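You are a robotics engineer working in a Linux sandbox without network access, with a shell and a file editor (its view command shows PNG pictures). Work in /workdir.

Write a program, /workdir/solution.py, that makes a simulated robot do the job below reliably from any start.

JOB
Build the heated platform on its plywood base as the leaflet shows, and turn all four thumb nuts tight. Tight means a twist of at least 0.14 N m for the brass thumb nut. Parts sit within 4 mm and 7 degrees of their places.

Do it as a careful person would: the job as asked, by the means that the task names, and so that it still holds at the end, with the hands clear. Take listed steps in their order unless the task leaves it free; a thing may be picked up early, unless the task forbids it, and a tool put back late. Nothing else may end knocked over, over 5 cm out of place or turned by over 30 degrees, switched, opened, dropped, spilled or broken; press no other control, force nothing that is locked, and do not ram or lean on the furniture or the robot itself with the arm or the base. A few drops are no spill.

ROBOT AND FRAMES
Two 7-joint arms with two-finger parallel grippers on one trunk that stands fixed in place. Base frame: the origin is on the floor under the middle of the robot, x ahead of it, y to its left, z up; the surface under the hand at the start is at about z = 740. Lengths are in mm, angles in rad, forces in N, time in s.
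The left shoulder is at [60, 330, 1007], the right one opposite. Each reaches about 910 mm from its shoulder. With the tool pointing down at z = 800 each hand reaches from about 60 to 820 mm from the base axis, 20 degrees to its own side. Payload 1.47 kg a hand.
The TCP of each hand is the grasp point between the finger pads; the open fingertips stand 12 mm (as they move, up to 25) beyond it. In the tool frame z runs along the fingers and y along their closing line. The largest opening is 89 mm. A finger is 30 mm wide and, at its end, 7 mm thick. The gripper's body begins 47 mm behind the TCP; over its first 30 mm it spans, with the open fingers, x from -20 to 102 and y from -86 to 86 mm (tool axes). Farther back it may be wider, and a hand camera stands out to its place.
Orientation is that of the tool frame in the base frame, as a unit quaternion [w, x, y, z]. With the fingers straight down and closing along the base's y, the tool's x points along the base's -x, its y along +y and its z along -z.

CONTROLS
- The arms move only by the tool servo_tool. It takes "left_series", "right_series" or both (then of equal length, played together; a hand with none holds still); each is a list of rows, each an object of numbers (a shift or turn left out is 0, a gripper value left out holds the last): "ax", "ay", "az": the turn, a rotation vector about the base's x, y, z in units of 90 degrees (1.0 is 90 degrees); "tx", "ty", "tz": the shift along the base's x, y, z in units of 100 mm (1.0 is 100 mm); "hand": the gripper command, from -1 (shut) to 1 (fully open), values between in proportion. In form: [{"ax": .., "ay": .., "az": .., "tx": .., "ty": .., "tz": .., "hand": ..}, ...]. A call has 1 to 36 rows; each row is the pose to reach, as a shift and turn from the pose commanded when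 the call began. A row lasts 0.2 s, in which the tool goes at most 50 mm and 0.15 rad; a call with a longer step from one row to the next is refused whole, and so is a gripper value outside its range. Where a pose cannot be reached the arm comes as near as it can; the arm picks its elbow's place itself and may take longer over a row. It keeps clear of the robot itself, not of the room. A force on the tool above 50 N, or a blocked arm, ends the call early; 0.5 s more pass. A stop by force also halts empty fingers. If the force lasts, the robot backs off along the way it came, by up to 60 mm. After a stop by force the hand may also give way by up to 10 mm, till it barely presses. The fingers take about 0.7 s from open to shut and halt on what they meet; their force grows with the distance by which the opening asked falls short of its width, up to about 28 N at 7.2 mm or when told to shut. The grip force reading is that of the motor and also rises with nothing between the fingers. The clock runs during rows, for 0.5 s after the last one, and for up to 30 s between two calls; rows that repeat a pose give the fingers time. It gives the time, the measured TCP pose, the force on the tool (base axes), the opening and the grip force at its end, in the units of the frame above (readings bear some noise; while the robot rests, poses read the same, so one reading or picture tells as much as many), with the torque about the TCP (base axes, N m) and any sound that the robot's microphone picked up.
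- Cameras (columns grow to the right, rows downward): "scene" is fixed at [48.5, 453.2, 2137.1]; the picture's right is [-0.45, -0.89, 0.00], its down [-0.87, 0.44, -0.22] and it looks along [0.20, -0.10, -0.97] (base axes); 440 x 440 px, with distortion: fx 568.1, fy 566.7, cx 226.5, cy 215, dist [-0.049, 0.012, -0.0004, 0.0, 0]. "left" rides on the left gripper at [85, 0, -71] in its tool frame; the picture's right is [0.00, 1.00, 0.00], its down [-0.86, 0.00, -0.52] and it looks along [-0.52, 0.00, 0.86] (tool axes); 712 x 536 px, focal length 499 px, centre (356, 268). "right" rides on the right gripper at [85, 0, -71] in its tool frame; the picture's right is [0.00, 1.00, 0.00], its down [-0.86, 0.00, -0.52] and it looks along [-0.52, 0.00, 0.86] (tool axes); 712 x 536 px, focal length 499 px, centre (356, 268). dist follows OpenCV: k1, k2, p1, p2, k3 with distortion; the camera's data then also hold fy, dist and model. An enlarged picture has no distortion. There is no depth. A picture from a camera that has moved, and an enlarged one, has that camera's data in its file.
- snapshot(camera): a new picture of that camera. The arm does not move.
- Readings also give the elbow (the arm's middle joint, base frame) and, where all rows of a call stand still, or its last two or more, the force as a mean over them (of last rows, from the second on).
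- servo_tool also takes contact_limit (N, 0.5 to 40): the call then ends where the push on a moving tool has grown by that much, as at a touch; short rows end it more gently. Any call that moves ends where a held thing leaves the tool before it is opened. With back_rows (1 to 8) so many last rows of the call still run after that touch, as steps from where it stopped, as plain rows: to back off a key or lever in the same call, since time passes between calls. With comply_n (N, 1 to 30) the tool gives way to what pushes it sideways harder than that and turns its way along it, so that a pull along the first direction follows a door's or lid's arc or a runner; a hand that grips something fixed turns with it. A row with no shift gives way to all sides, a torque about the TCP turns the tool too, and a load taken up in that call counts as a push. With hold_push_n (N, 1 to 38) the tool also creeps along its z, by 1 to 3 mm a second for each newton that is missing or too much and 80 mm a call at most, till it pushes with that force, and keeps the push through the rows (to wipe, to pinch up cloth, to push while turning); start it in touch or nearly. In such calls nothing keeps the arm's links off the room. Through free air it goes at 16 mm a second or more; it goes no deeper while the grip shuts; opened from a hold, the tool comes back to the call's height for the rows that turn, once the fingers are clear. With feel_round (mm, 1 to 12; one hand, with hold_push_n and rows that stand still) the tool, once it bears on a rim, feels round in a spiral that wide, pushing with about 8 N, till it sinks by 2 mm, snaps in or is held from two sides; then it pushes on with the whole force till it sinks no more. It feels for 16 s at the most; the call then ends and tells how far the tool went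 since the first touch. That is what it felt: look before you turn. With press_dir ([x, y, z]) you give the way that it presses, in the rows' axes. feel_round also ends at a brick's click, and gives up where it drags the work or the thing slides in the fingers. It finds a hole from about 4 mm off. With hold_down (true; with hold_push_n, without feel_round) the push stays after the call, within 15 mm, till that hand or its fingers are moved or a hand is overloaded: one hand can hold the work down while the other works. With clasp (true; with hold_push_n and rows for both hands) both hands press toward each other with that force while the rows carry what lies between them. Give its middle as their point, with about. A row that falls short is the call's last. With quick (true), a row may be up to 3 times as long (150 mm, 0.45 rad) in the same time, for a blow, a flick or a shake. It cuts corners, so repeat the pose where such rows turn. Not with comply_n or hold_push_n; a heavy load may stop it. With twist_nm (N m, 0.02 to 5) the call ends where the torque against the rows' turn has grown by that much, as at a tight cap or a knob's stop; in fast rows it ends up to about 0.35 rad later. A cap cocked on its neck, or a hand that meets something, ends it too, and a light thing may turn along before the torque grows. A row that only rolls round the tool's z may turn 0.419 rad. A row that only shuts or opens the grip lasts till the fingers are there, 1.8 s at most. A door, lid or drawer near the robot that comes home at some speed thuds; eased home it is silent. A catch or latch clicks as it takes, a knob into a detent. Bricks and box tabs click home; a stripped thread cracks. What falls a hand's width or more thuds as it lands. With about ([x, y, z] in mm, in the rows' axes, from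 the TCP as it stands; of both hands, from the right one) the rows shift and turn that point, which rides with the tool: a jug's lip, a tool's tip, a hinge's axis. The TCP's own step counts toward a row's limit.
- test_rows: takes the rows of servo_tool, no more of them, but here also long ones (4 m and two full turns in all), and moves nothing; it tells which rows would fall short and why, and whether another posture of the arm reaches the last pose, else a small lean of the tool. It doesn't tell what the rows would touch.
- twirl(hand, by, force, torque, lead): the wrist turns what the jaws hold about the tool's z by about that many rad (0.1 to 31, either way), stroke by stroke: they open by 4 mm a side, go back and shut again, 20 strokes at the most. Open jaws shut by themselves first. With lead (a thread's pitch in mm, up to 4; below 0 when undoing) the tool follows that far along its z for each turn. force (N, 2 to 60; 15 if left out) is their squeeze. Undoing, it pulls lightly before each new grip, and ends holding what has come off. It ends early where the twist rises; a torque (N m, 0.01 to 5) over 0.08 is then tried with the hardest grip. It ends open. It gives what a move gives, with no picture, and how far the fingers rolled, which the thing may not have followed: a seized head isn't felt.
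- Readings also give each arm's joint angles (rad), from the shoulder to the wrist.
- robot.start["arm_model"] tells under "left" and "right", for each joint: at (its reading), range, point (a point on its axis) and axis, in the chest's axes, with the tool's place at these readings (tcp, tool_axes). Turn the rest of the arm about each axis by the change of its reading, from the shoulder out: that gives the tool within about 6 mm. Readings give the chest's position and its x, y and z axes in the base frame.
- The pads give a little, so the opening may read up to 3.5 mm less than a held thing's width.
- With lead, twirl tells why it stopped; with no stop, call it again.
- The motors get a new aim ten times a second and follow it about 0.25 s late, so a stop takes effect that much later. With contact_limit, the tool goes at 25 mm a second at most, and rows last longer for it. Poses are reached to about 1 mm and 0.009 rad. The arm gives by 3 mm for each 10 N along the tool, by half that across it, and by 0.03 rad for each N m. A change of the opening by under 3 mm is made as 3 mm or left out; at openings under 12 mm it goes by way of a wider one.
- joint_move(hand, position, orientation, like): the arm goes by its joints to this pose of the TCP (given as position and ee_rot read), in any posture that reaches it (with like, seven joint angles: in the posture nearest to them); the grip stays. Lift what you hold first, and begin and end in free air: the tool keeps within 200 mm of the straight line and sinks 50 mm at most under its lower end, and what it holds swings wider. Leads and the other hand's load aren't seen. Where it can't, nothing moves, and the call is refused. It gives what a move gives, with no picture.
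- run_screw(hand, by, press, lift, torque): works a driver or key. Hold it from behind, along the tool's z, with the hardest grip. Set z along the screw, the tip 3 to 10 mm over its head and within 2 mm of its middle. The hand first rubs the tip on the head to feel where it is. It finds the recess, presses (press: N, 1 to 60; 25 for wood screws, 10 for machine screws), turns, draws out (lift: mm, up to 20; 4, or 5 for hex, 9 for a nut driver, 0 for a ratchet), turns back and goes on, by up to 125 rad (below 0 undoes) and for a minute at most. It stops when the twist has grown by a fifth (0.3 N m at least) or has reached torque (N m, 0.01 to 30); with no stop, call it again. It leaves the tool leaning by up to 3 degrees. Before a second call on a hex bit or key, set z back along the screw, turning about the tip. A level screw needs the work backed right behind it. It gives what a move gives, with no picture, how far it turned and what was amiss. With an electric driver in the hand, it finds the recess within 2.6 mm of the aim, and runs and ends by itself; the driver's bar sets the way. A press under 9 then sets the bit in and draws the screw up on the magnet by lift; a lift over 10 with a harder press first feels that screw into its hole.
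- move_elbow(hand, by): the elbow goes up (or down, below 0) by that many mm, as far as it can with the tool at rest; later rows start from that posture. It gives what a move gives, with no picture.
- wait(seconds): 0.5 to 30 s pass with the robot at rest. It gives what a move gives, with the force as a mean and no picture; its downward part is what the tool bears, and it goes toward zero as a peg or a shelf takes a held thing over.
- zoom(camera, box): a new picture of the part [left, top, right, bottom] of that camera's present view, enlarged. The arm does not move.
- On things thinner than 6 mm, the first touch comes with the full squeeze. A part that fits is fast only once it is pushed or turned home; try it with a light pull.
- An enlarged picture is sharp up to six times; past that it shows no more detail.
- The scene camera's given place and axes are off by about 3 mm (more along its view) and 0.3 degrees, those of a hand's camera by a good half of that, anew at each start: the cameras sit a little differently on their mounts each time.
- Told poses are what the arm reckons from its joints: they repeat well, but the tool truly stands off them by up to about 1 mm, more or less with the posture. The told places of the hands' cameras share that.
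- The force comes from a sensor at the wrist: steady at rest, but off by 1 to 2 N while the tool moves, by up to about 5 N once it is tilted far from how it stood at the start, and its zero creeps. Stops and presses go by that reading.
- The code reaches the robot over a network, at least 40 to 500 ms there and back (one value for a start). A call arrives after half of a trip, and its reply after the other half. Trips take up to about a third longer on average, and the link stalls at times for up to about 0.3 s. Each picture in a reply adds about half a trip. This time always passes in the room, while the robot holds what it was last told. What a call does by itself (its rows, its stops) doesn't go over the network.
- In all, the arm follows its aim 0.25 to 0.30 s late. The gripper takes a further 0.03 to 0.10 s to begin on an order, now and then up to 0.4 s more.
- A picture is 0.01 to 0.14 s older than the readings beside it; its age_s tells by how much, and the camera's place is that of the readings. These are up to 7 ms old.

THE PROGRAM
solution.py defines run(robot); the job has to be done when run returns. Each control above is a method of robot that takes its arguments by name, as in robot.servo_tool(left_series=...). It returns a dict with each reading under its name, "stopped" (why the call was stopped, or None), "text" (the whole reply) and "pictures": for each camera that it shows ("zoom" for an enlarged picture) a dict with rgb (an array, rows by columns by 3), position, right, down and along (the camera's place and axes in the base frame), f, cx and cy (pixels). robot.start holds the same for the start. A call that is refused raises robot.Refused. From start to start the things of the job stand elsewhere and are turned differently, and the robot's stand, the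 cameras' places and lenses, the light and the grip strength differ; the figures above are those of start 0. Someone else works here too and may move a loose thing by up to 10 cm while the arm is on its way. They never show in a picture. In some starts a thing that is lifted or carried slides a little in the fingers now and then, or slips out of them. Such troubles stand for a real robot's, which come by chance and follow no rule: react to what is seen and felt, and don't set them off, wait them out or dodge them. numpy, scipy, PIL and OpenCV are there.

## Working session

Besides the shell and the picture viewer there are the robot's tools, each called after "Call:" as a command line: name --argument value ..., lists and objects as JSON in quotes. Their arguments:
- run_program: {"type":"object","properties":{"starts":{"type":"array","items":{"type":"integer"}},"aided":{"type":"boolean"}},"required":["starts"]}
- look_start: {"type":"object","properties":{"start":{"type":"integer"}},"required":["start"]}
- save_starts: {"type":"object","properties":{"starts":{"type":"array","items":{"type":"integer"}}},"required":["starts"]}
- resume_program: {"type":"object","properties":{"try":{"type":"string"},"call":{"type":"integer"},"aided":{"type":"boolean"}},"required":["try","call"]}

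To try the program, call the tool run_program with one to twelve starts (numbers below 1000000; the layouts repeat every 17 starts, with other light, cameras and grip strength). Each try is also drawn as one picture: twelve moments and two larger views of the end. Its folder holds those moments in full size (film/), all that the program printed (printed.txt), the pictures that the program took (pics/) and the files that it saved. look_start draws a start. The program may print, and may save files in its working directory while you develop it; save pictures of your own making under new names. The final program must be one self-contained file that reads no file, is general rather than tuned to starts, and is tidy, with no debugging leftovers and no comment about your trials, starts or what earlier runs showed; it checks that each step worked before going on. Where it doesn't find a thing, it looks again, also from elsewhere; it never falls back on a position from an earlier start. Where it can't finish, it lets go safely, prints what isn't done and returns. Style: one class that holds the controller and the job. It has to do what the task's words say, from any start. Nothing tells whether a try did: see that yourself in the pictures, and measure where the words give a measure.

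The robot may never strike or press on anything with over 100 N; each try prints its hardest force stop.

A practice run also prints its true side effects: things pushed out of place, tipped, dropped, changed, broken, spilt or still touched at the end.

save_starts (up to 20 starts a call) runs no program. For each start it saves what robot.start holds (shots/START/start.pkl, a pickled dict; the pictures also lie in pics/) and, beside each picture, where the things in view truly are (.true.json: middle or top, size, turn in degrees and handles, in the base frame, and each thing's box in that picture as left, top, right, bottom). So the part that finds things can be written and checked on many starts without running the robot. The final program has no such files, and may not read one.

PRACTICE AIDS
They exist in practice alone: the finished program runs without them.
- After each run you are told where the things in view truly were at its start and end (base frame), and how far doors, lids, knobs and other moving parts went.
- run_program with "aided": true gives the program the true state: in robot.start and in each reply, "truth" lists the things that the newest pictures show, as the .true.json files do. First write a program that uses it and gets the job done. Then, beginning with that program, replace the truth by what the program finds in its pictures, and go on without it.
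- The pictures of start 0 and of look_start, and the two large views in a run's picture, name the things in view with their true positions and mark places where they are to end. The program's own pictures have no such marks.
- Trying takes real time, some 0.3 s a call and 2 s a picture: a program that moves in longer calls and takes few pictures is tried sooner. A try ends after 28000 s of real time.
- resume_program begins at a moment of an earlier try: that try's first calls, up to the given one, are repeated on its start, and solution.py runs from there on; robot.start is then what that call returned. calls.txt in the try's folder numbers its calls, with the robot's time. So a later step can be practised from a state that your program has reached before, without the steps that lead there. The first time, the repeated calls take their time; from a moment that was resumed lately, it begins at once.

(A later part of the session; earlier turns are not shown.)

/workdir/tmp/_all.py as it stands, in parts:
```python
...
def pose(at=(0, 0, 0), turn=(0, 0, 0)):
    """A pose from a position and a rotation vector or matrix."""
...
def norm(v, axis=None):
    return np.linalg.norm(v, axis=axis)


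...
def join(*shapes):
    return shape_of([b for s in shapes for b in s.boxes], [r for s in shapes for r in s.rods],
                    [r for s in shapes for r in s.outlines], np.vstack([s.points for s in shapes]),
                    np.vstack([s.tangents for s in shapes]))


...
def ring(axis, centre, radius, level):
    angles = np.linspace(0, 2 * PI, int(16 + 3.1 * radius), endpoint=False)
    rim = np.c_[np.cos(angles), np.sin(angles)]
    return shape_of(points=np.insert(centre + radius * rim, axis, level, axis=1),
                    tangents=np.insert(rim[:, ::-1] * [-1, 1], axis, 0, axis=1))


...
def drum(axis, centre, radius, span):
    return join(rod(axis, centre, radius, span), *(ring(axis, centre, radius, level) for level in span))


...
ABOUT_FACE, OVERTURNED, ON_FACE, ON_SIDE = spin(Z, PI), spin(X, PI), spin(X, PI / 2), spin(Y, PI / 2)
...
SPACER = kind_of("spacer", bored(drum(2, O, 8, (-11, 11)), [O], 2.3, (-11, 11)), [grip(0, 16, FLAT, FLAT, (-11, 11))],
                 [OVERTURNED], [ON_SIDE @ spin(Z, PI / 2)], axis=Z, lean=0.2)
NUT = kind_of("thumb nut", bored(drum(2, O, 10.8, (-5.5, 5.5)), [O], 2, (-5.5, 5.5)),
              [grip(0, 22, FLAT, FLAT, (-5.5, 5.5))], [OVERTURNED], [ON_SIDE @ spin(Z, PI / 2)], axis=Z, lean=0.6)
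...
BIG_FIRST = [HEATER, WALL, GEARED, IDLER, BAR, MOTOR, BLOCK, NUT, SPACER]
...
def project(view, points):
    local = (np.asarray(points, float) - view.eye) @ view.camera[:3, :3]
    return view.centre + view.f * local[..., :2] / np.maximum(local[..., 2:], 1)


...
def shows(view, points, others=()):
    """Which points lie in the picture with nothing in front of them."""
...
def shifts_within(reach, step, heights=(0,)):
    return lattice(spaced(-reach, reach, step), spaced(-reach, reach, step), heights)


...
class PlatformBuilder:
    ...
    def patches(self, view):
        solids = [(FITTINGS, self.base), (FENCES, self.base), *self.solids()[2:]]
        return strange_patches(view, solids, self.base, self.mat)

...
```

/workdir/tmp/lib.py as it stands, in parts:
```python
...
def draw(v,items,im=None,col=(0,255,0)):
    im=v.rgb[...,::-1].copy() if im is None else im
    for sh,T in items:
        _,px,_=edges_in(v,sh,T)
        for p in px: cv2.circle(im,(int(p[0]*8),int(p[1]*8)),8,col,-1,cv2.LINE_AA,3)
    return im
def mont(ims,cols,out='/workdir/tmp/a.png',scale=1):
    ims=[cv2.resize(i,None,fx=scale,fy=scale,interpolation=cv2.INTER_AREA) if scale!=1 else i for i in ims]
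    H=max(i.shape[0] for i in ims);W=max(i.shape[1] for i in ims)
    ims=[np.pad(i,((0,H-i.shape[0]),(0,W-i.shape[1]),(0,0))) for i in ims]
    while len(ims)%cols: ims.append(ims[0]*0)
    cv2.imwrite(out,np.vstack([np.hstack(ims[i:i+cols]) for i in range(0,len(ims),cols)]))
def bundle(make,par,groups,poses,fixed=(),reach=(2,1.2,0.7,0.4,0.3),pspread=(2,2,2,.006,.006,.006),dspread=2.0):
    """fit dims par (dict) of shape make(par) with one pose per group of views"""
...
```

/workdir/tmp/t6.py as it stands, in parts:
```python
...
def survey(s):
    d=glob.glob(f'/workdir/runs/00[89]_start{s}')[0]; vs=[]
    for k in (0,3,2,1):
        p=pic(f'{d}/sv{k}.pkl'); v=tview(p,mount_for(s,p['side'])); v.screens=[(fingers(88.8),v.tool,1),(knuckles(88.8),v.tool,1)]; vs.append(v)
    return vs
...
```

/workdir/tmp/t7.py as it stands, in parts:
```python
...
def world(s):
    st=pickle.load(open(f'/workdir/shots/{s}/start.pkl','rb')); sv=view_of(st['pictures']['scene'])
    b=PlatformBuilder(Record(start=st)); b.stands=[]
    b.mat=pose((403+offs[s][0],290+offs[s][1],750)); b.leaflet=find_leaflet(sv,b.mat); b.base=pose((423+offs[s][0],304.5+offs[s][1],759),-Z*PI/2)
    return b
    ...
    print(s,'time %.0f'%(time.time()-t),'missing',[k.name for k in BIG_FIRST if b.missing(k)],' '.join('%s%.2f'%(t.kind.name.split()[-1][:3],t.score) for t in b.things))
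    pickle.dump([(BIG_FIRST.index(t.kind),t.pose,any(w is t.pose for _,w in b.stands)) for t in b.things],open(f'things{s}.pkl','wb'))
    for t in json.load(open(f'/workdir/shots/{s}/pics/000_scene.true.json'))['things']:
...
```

```bash
cd /workdir/tmp && cat > t9.py <<'E'
from t7 import *
def crop(s,P,w=70,z=3):
    out=[]
    for v in survey(s):
        if shows(v,np.array([P],float))[0]:
            u,y=project(v,P).astype(int); im=np.pad(v.rgb[...,::-1],((w,w),(w,w),(0,0)))[y:y+2*w,u:u+2*w]
            im=cv2.resize(im,(420,420),interpolation=cv2.INTER_CUBIC); cv2.putText(im,str(s),(5,20),0,.7,(0,0,255),2); out.append(im)
    return out
ims=crop(11,(645,493,755),130)[:2]+crop(12,(360,-108,764))[:1]+crop(3,(505,777,761),40)[:1]+crop(14,(476,540,761),40)[:1]
for s in (5,7,16,14):
    for i,T,_ in pickle.load(open(f'things{s}.pkl','rb')):
        k=BIG_FIRST[i]
        if k in (NUT,SPACER) and abs(T[2,2])<.5: print(s,k.name,T[:3,3],T[:3,2]); ims+=crop(s,T[:3,3],40)[:1]
mont(ims,4,scale=.8)
E
OMP_NUM_THREADS=1 timeout 200 python3 -u t9.py
```

```text
5 thumb nut [ 489.213 -112.742  750.796] [-0.124 -0.992  0.   ]
7 thumb nut [459.593 -10.853 750.79 ] [-0.  1.  0.]
16 thumb nut [499.42  346.446 769.801] [ 1.    -0.013 -0.   ]
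14 spacer [450.915 742.266 747.998] [-0.314 -0.949 -0.   ]
```

View /workdir/tmp/a.png

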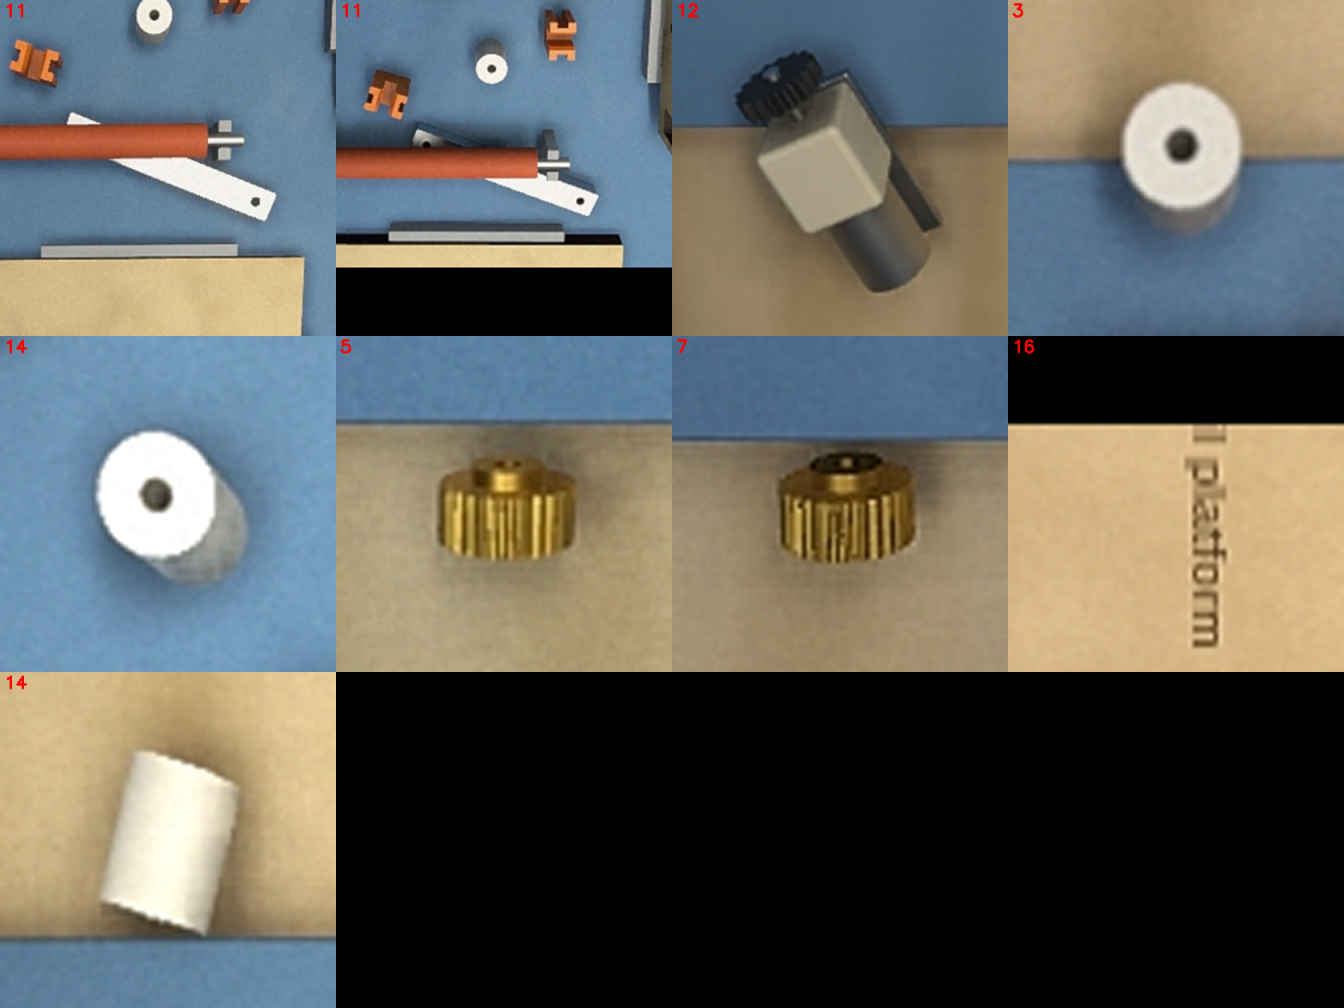

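```bash
cd /workdir/tmp && cat > t10.py <<'E'
from t7 import *
ims=[]
for s in range(17):
    vs=survey(s); n=0
    for i,T,_ in pickle.load(open(f'things{s}.pkl','rb')):
        if BIG_FIRST[i] is NUT:
            P=T[:3,3]; w=28
            c=[v for v in vs if shows(v,P+shifts_within(12,24)).all()] or vs
            v=max(c,key=lambda v:norm((v.eye-P)[:2]))
            u,y=project(v,P).astype(int); im=np.pad(v.rgb[...,::-1],((w,w),(w,w),(0,0)))[y:y+2*w,u:u+2*w]
            im=cv2.resize(im,(130,130),interpolation=cv2.INTER_CUBIC); cv2.putText(im,f'{s} {P[2]:.0f}',(2,12),0,.45,(0,0,255),1); ims.append(im)
mont(ims,12)
E
OMP_NUM_THREADS=1 timeout 200 python3 -u t10.py; ls ../runs/* | head -120 | tr '\n' ' '
```

```text
../runs/002_start1: pics  ../runs/003_start0: calls.txt film film.png l00.pkl l00_zoom.png l01.pkl l01_zoom.png l02.pkl l02_zoom.png l10.pkl l10_zoom.png l11.pkl l11_zoom.png l12.pkl l12_zoom.png l20.pkl l20_zoom.png l21.pkl l21_zoom.png l22.pkl l22_zoom.png pics printed.txt s1.pkl s1_left.png solution.py z0.pkl z0_zoom.png  ../runs/004_start0: a0.pkl b0.pkl b1.pkl b2.pkl b3.pkl b4.pkl b5.pkl calls.txt film film.png pics printed.txt solution.py  ../runs/005_start0: bar.pkl barz.pkl base.pkl basez.pkl block.pkl block2.pkl block2z.pkl block3.pkl block3z.pkl block4.pkl block4z.pkl blockz.pkl calls.txt crad.pkl cradz.pkl film film.png gear.pkl gearz.pkl heater.pkl heaterz.pkl motor.pkl motor2.pkl motor2z.pkl motor3.pkl motor3z.pkl motorz.pkl nut.pkl nutz.pkl p2.pkl p3.pkl p4.pkl p5.pkl p6.pkl p7.pkl p8.pkl p9.pkl pa.pkl pf.pkl pics printed.txt solution.py wall.pkl wallz.pkl  ../runs/006_start0: baseA.pkl baseAz0.pkl baseAz1.pkl baseAz2.pkl baseAz3.pkl baseAz4.pkl baseB.pkl baseBz0.pkl baseBz1.pkl baseBz2.pkl baseBz3.pkl baseBz4.pkl baseC.pkl baseCz0.pkl baseCz1.pkl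 baseCz2.pkl baseCz3.pkl baseCz4.pkl calls.txt film film.png pics printed.txt roll0.pkl roll1.pkl 
```

View /workdir/tmp/a.png

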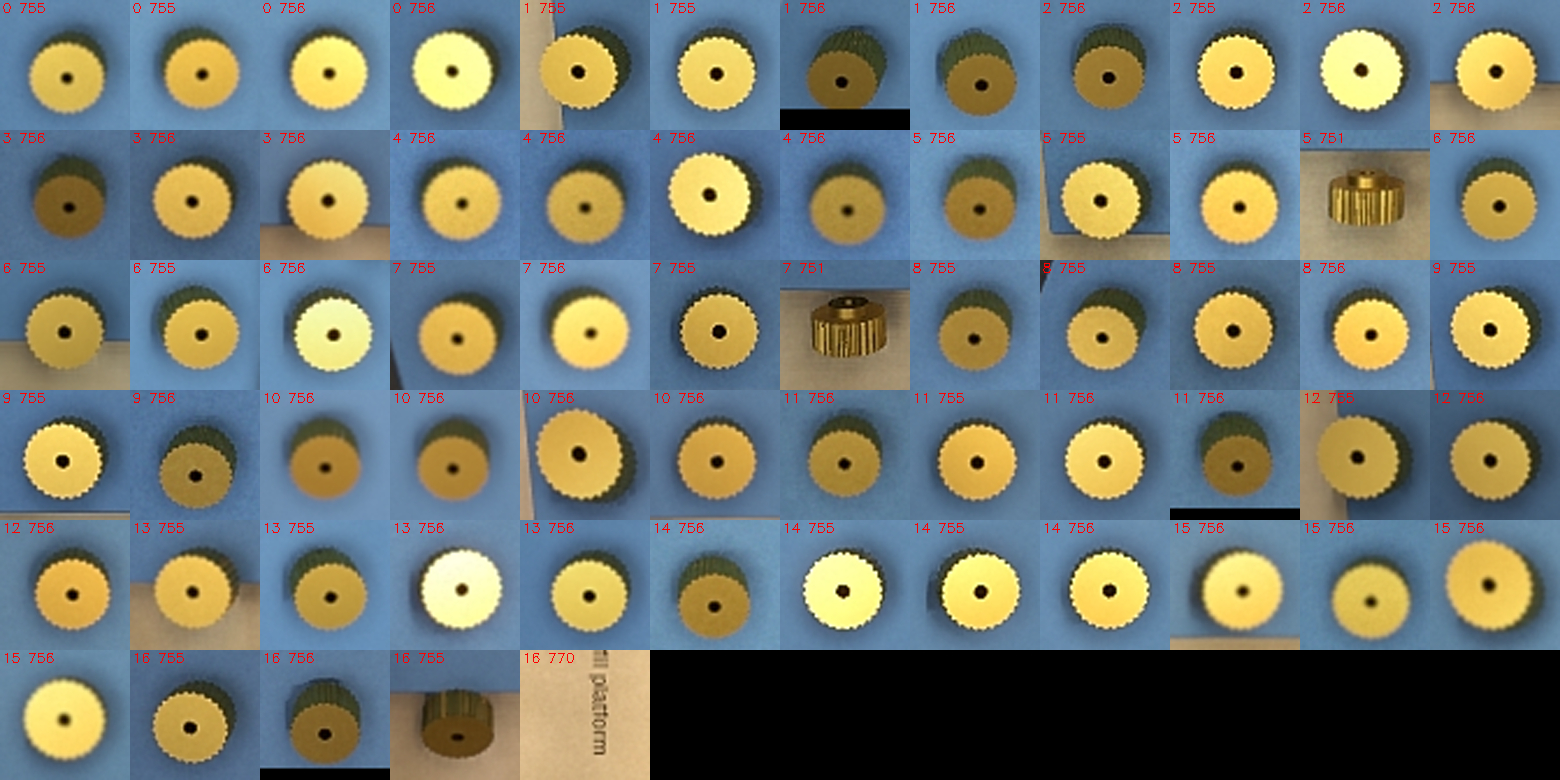

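```bash
cd /workdir && grep -l -i nut shots/*/pics/*.true.json | head -20; python3 - <<'E'
import glob,json
for f in sorted(glob.glob('/workdir/shots/*/pics/*.true.json')):
    for t in json.load(open(f))['things']:
        if 'nut' in t['name'] or 'base' in t['name']: print(f[15:],t['name'],t['centre'],t['size'],t['tilt'],t.get('foot_top_z'))
E
cd tmp; cat > t11.py <<'E'
from t7 import *
ims=[]
for s in (3,9,12,16):
    v=survey(s)[0]; b=world(s); im=v.rgb[...,::-1].copy()
    for m in b.patches(v): cv2.drawContours(im,cv2.findContours(m,cv2.RETR_EXTERNAL,cv2.CHAIN_APPROX_NONE)[0],-1,(255,0,255),1)
    ims.append(im[:400])
mont(ims,2)
E
OMP_NUM_THREADS=1 timeout 200 python3 -u t11.py
```

```text
(no output)
```

View /workdir/tmp/a.png

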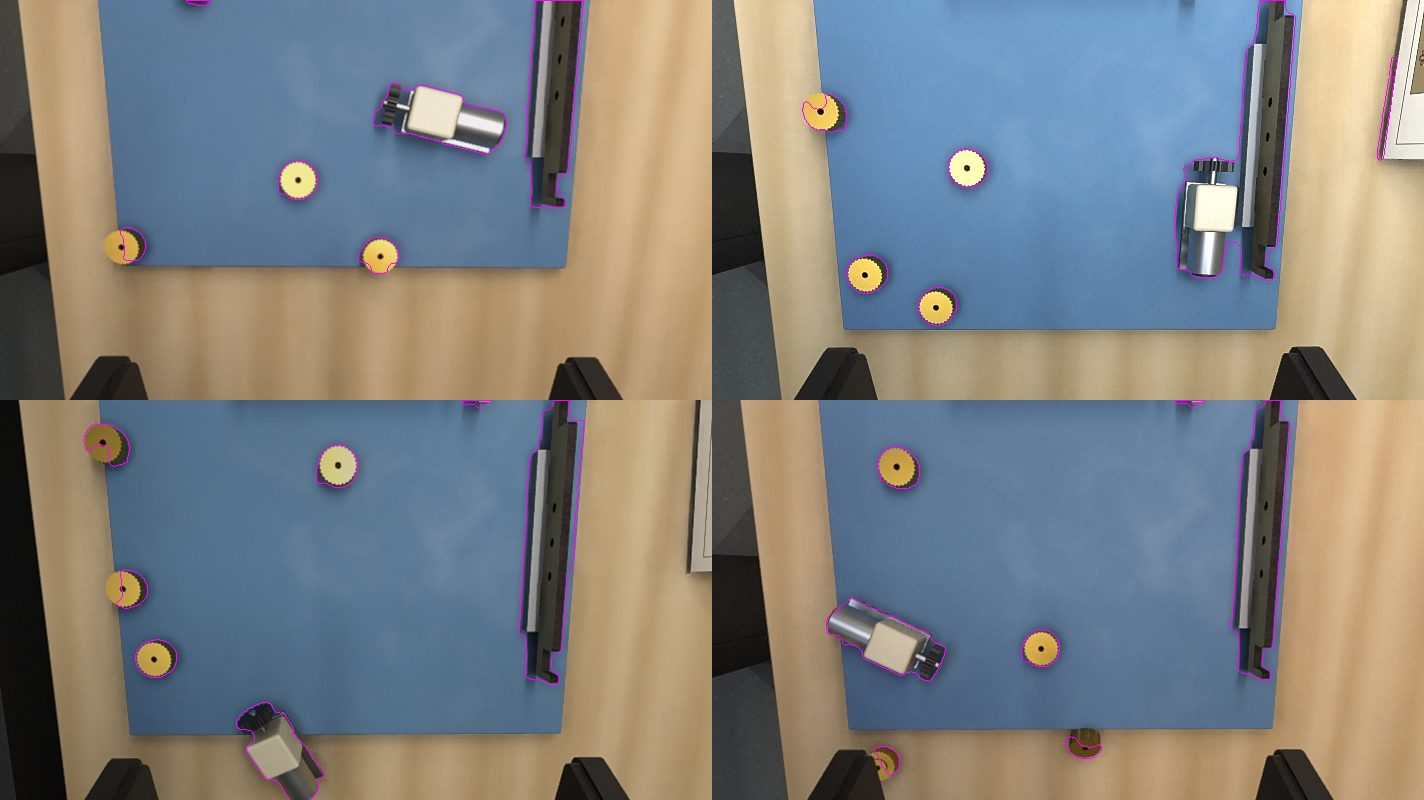

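```bash
cd /workdir && grep -h -i "nut" runs/*/printed.txt | head; sed -n 1,200p tmp/pm2.py; cd tmp; cat > t12.py <<'E'
from t7 import *
def mk(p): return join(drum(2,O,p['R'],(p['a'],p['b'])),drum(2,O,p['r'],(0,p['a'])),ring(2,O,p['h'],0),ring(2,O,p['h'],p['b']))
groups=[];poses=[]
for s in (5,7):
    for i,T,_ in pickle.load(open(f'things{s}.pkl','rb')):
        if BIG_FIRST[i] is NUT and abs(T[2,2])<.5:
            if T[1,2]>0: T=T@OVERTURNED
            T=T@pose((0,0,-9)); g=[v for v in survey(s) if shows(v,T[None,:3,3])[0]]; groups.append(g); poses.append(T); print(len(g))
par,P=bundle(mk,dict(R=10.8,a=3.5,b=14,r=5.5,h=2),groups,poses,reach=(2,1.5,1,.7,.5),pspread=(2,2,.3,.05,.05,.05))
ims=[]
for g,T in zip(groups,P):
  for v in g:
    u,y=project(v,T[:3,3]).astype(int); w=30
    big=Record(**vars(v)); big.rgb=cv2.resize(v.rgb[max(y-w,0):y+w,u-w:u+w],None,fx=8,fy=8,interpolation=cv2.INTER_CUBIC); big.f=v.f*8; big.centre=(v.centre+.5-[u-w,max(y-w,0)])*8-.5; big.size=np.array(big.rgb.shape[1::-1]); big.screens=[]
    ims.append(draw(big,[(mk(par),T)]))
ims.append(pic('/workdir/runs/005_start0/nutz.pkl')['rgb'][...,::-1])
mont(ims,3,scale=.8)
E
OMP_NUM_THREADS=1 timeout 200 python3 -u t12.py
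```

```text
from pm import *
def crad(p):
    return join(roller(p),*(brick((s*p['a'],s*p['b']),(e*p['y']-p['w'],e*p['y']+p['w']),(-19,p['h'])) for s in(-1,1) for e in(-1,1)))
def held(p): return join(wall(p),brick((-p['X'],p['X']),(-p['Y'],p['Y']),(-10,p['Z'])))
def nut(p): return join(drum(2,(0,0),p['r'],(0,p['H'])),ring(2,(0,0),p['hr'],p['H']))
def S(s,k): return view_of(pic(glob.glob(f'/workdir/runs/00[89]_start{s}/sv{k}.pkl')[0]),mount_for(s,'left' if k else 'right'))
def joint(make,par,G,P,fixed=(),reach=(2,1.2,.7,.4,.3)):
    P=[start(g[0],make(par),T) for g,T in zip(G,P)]
    par,P=bundle(make,par,G,P,fixed=fixed,pspread=(2,2,.3,.003,.003,.03),reach=reach)
    for T in P: print('  ',T[:3,3],np.degrees(turn_between(np.eye(4),T)))
    return [draw(v,[(make(par),T)]) for g,T in zip(G,P) for v in g]
if __name__=='__main__':
  ims=joint(crad,dict(ROLP,L=54,gr=17,g0=73,g1=79,a=3.3,b=9,y=62,w=3,h=4),[[V('gearz','right'),V('gear','right')],[V('cradz','right'),V('crad','right')]],[R_((409,125,769),-90)]*2)
  ims+=joint(held,dict(WALLP,f=9,X=55,Y=8,Z=-1),[[V('wallz','right')],[V('heater','left')]],[R_((531,28,760),-90),R_((531,552,760),-90)],fixed=list(WALLP))
  v=V('wallz','right'); c=on_plane(v,(350,153),761)
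  ims+=joint(nut,dict(r=10.5,H=11,hr=2),[[v],[S(0,0)]],[R_((c[0],c[1],750),0)]*2)
  v=S(0,2); ims.append(rect(v,pose([423,304.5,756],[0,0,-PI/2]),(-120,140),(-100,110),2.55))
  mont(ims,3,scale=.85)
1
1
R=10.95(0.06) a=2.94(0.09) b=12.84(0.12) r=5.67(0.08) h=1.57(0.24) | med res 0.128
```

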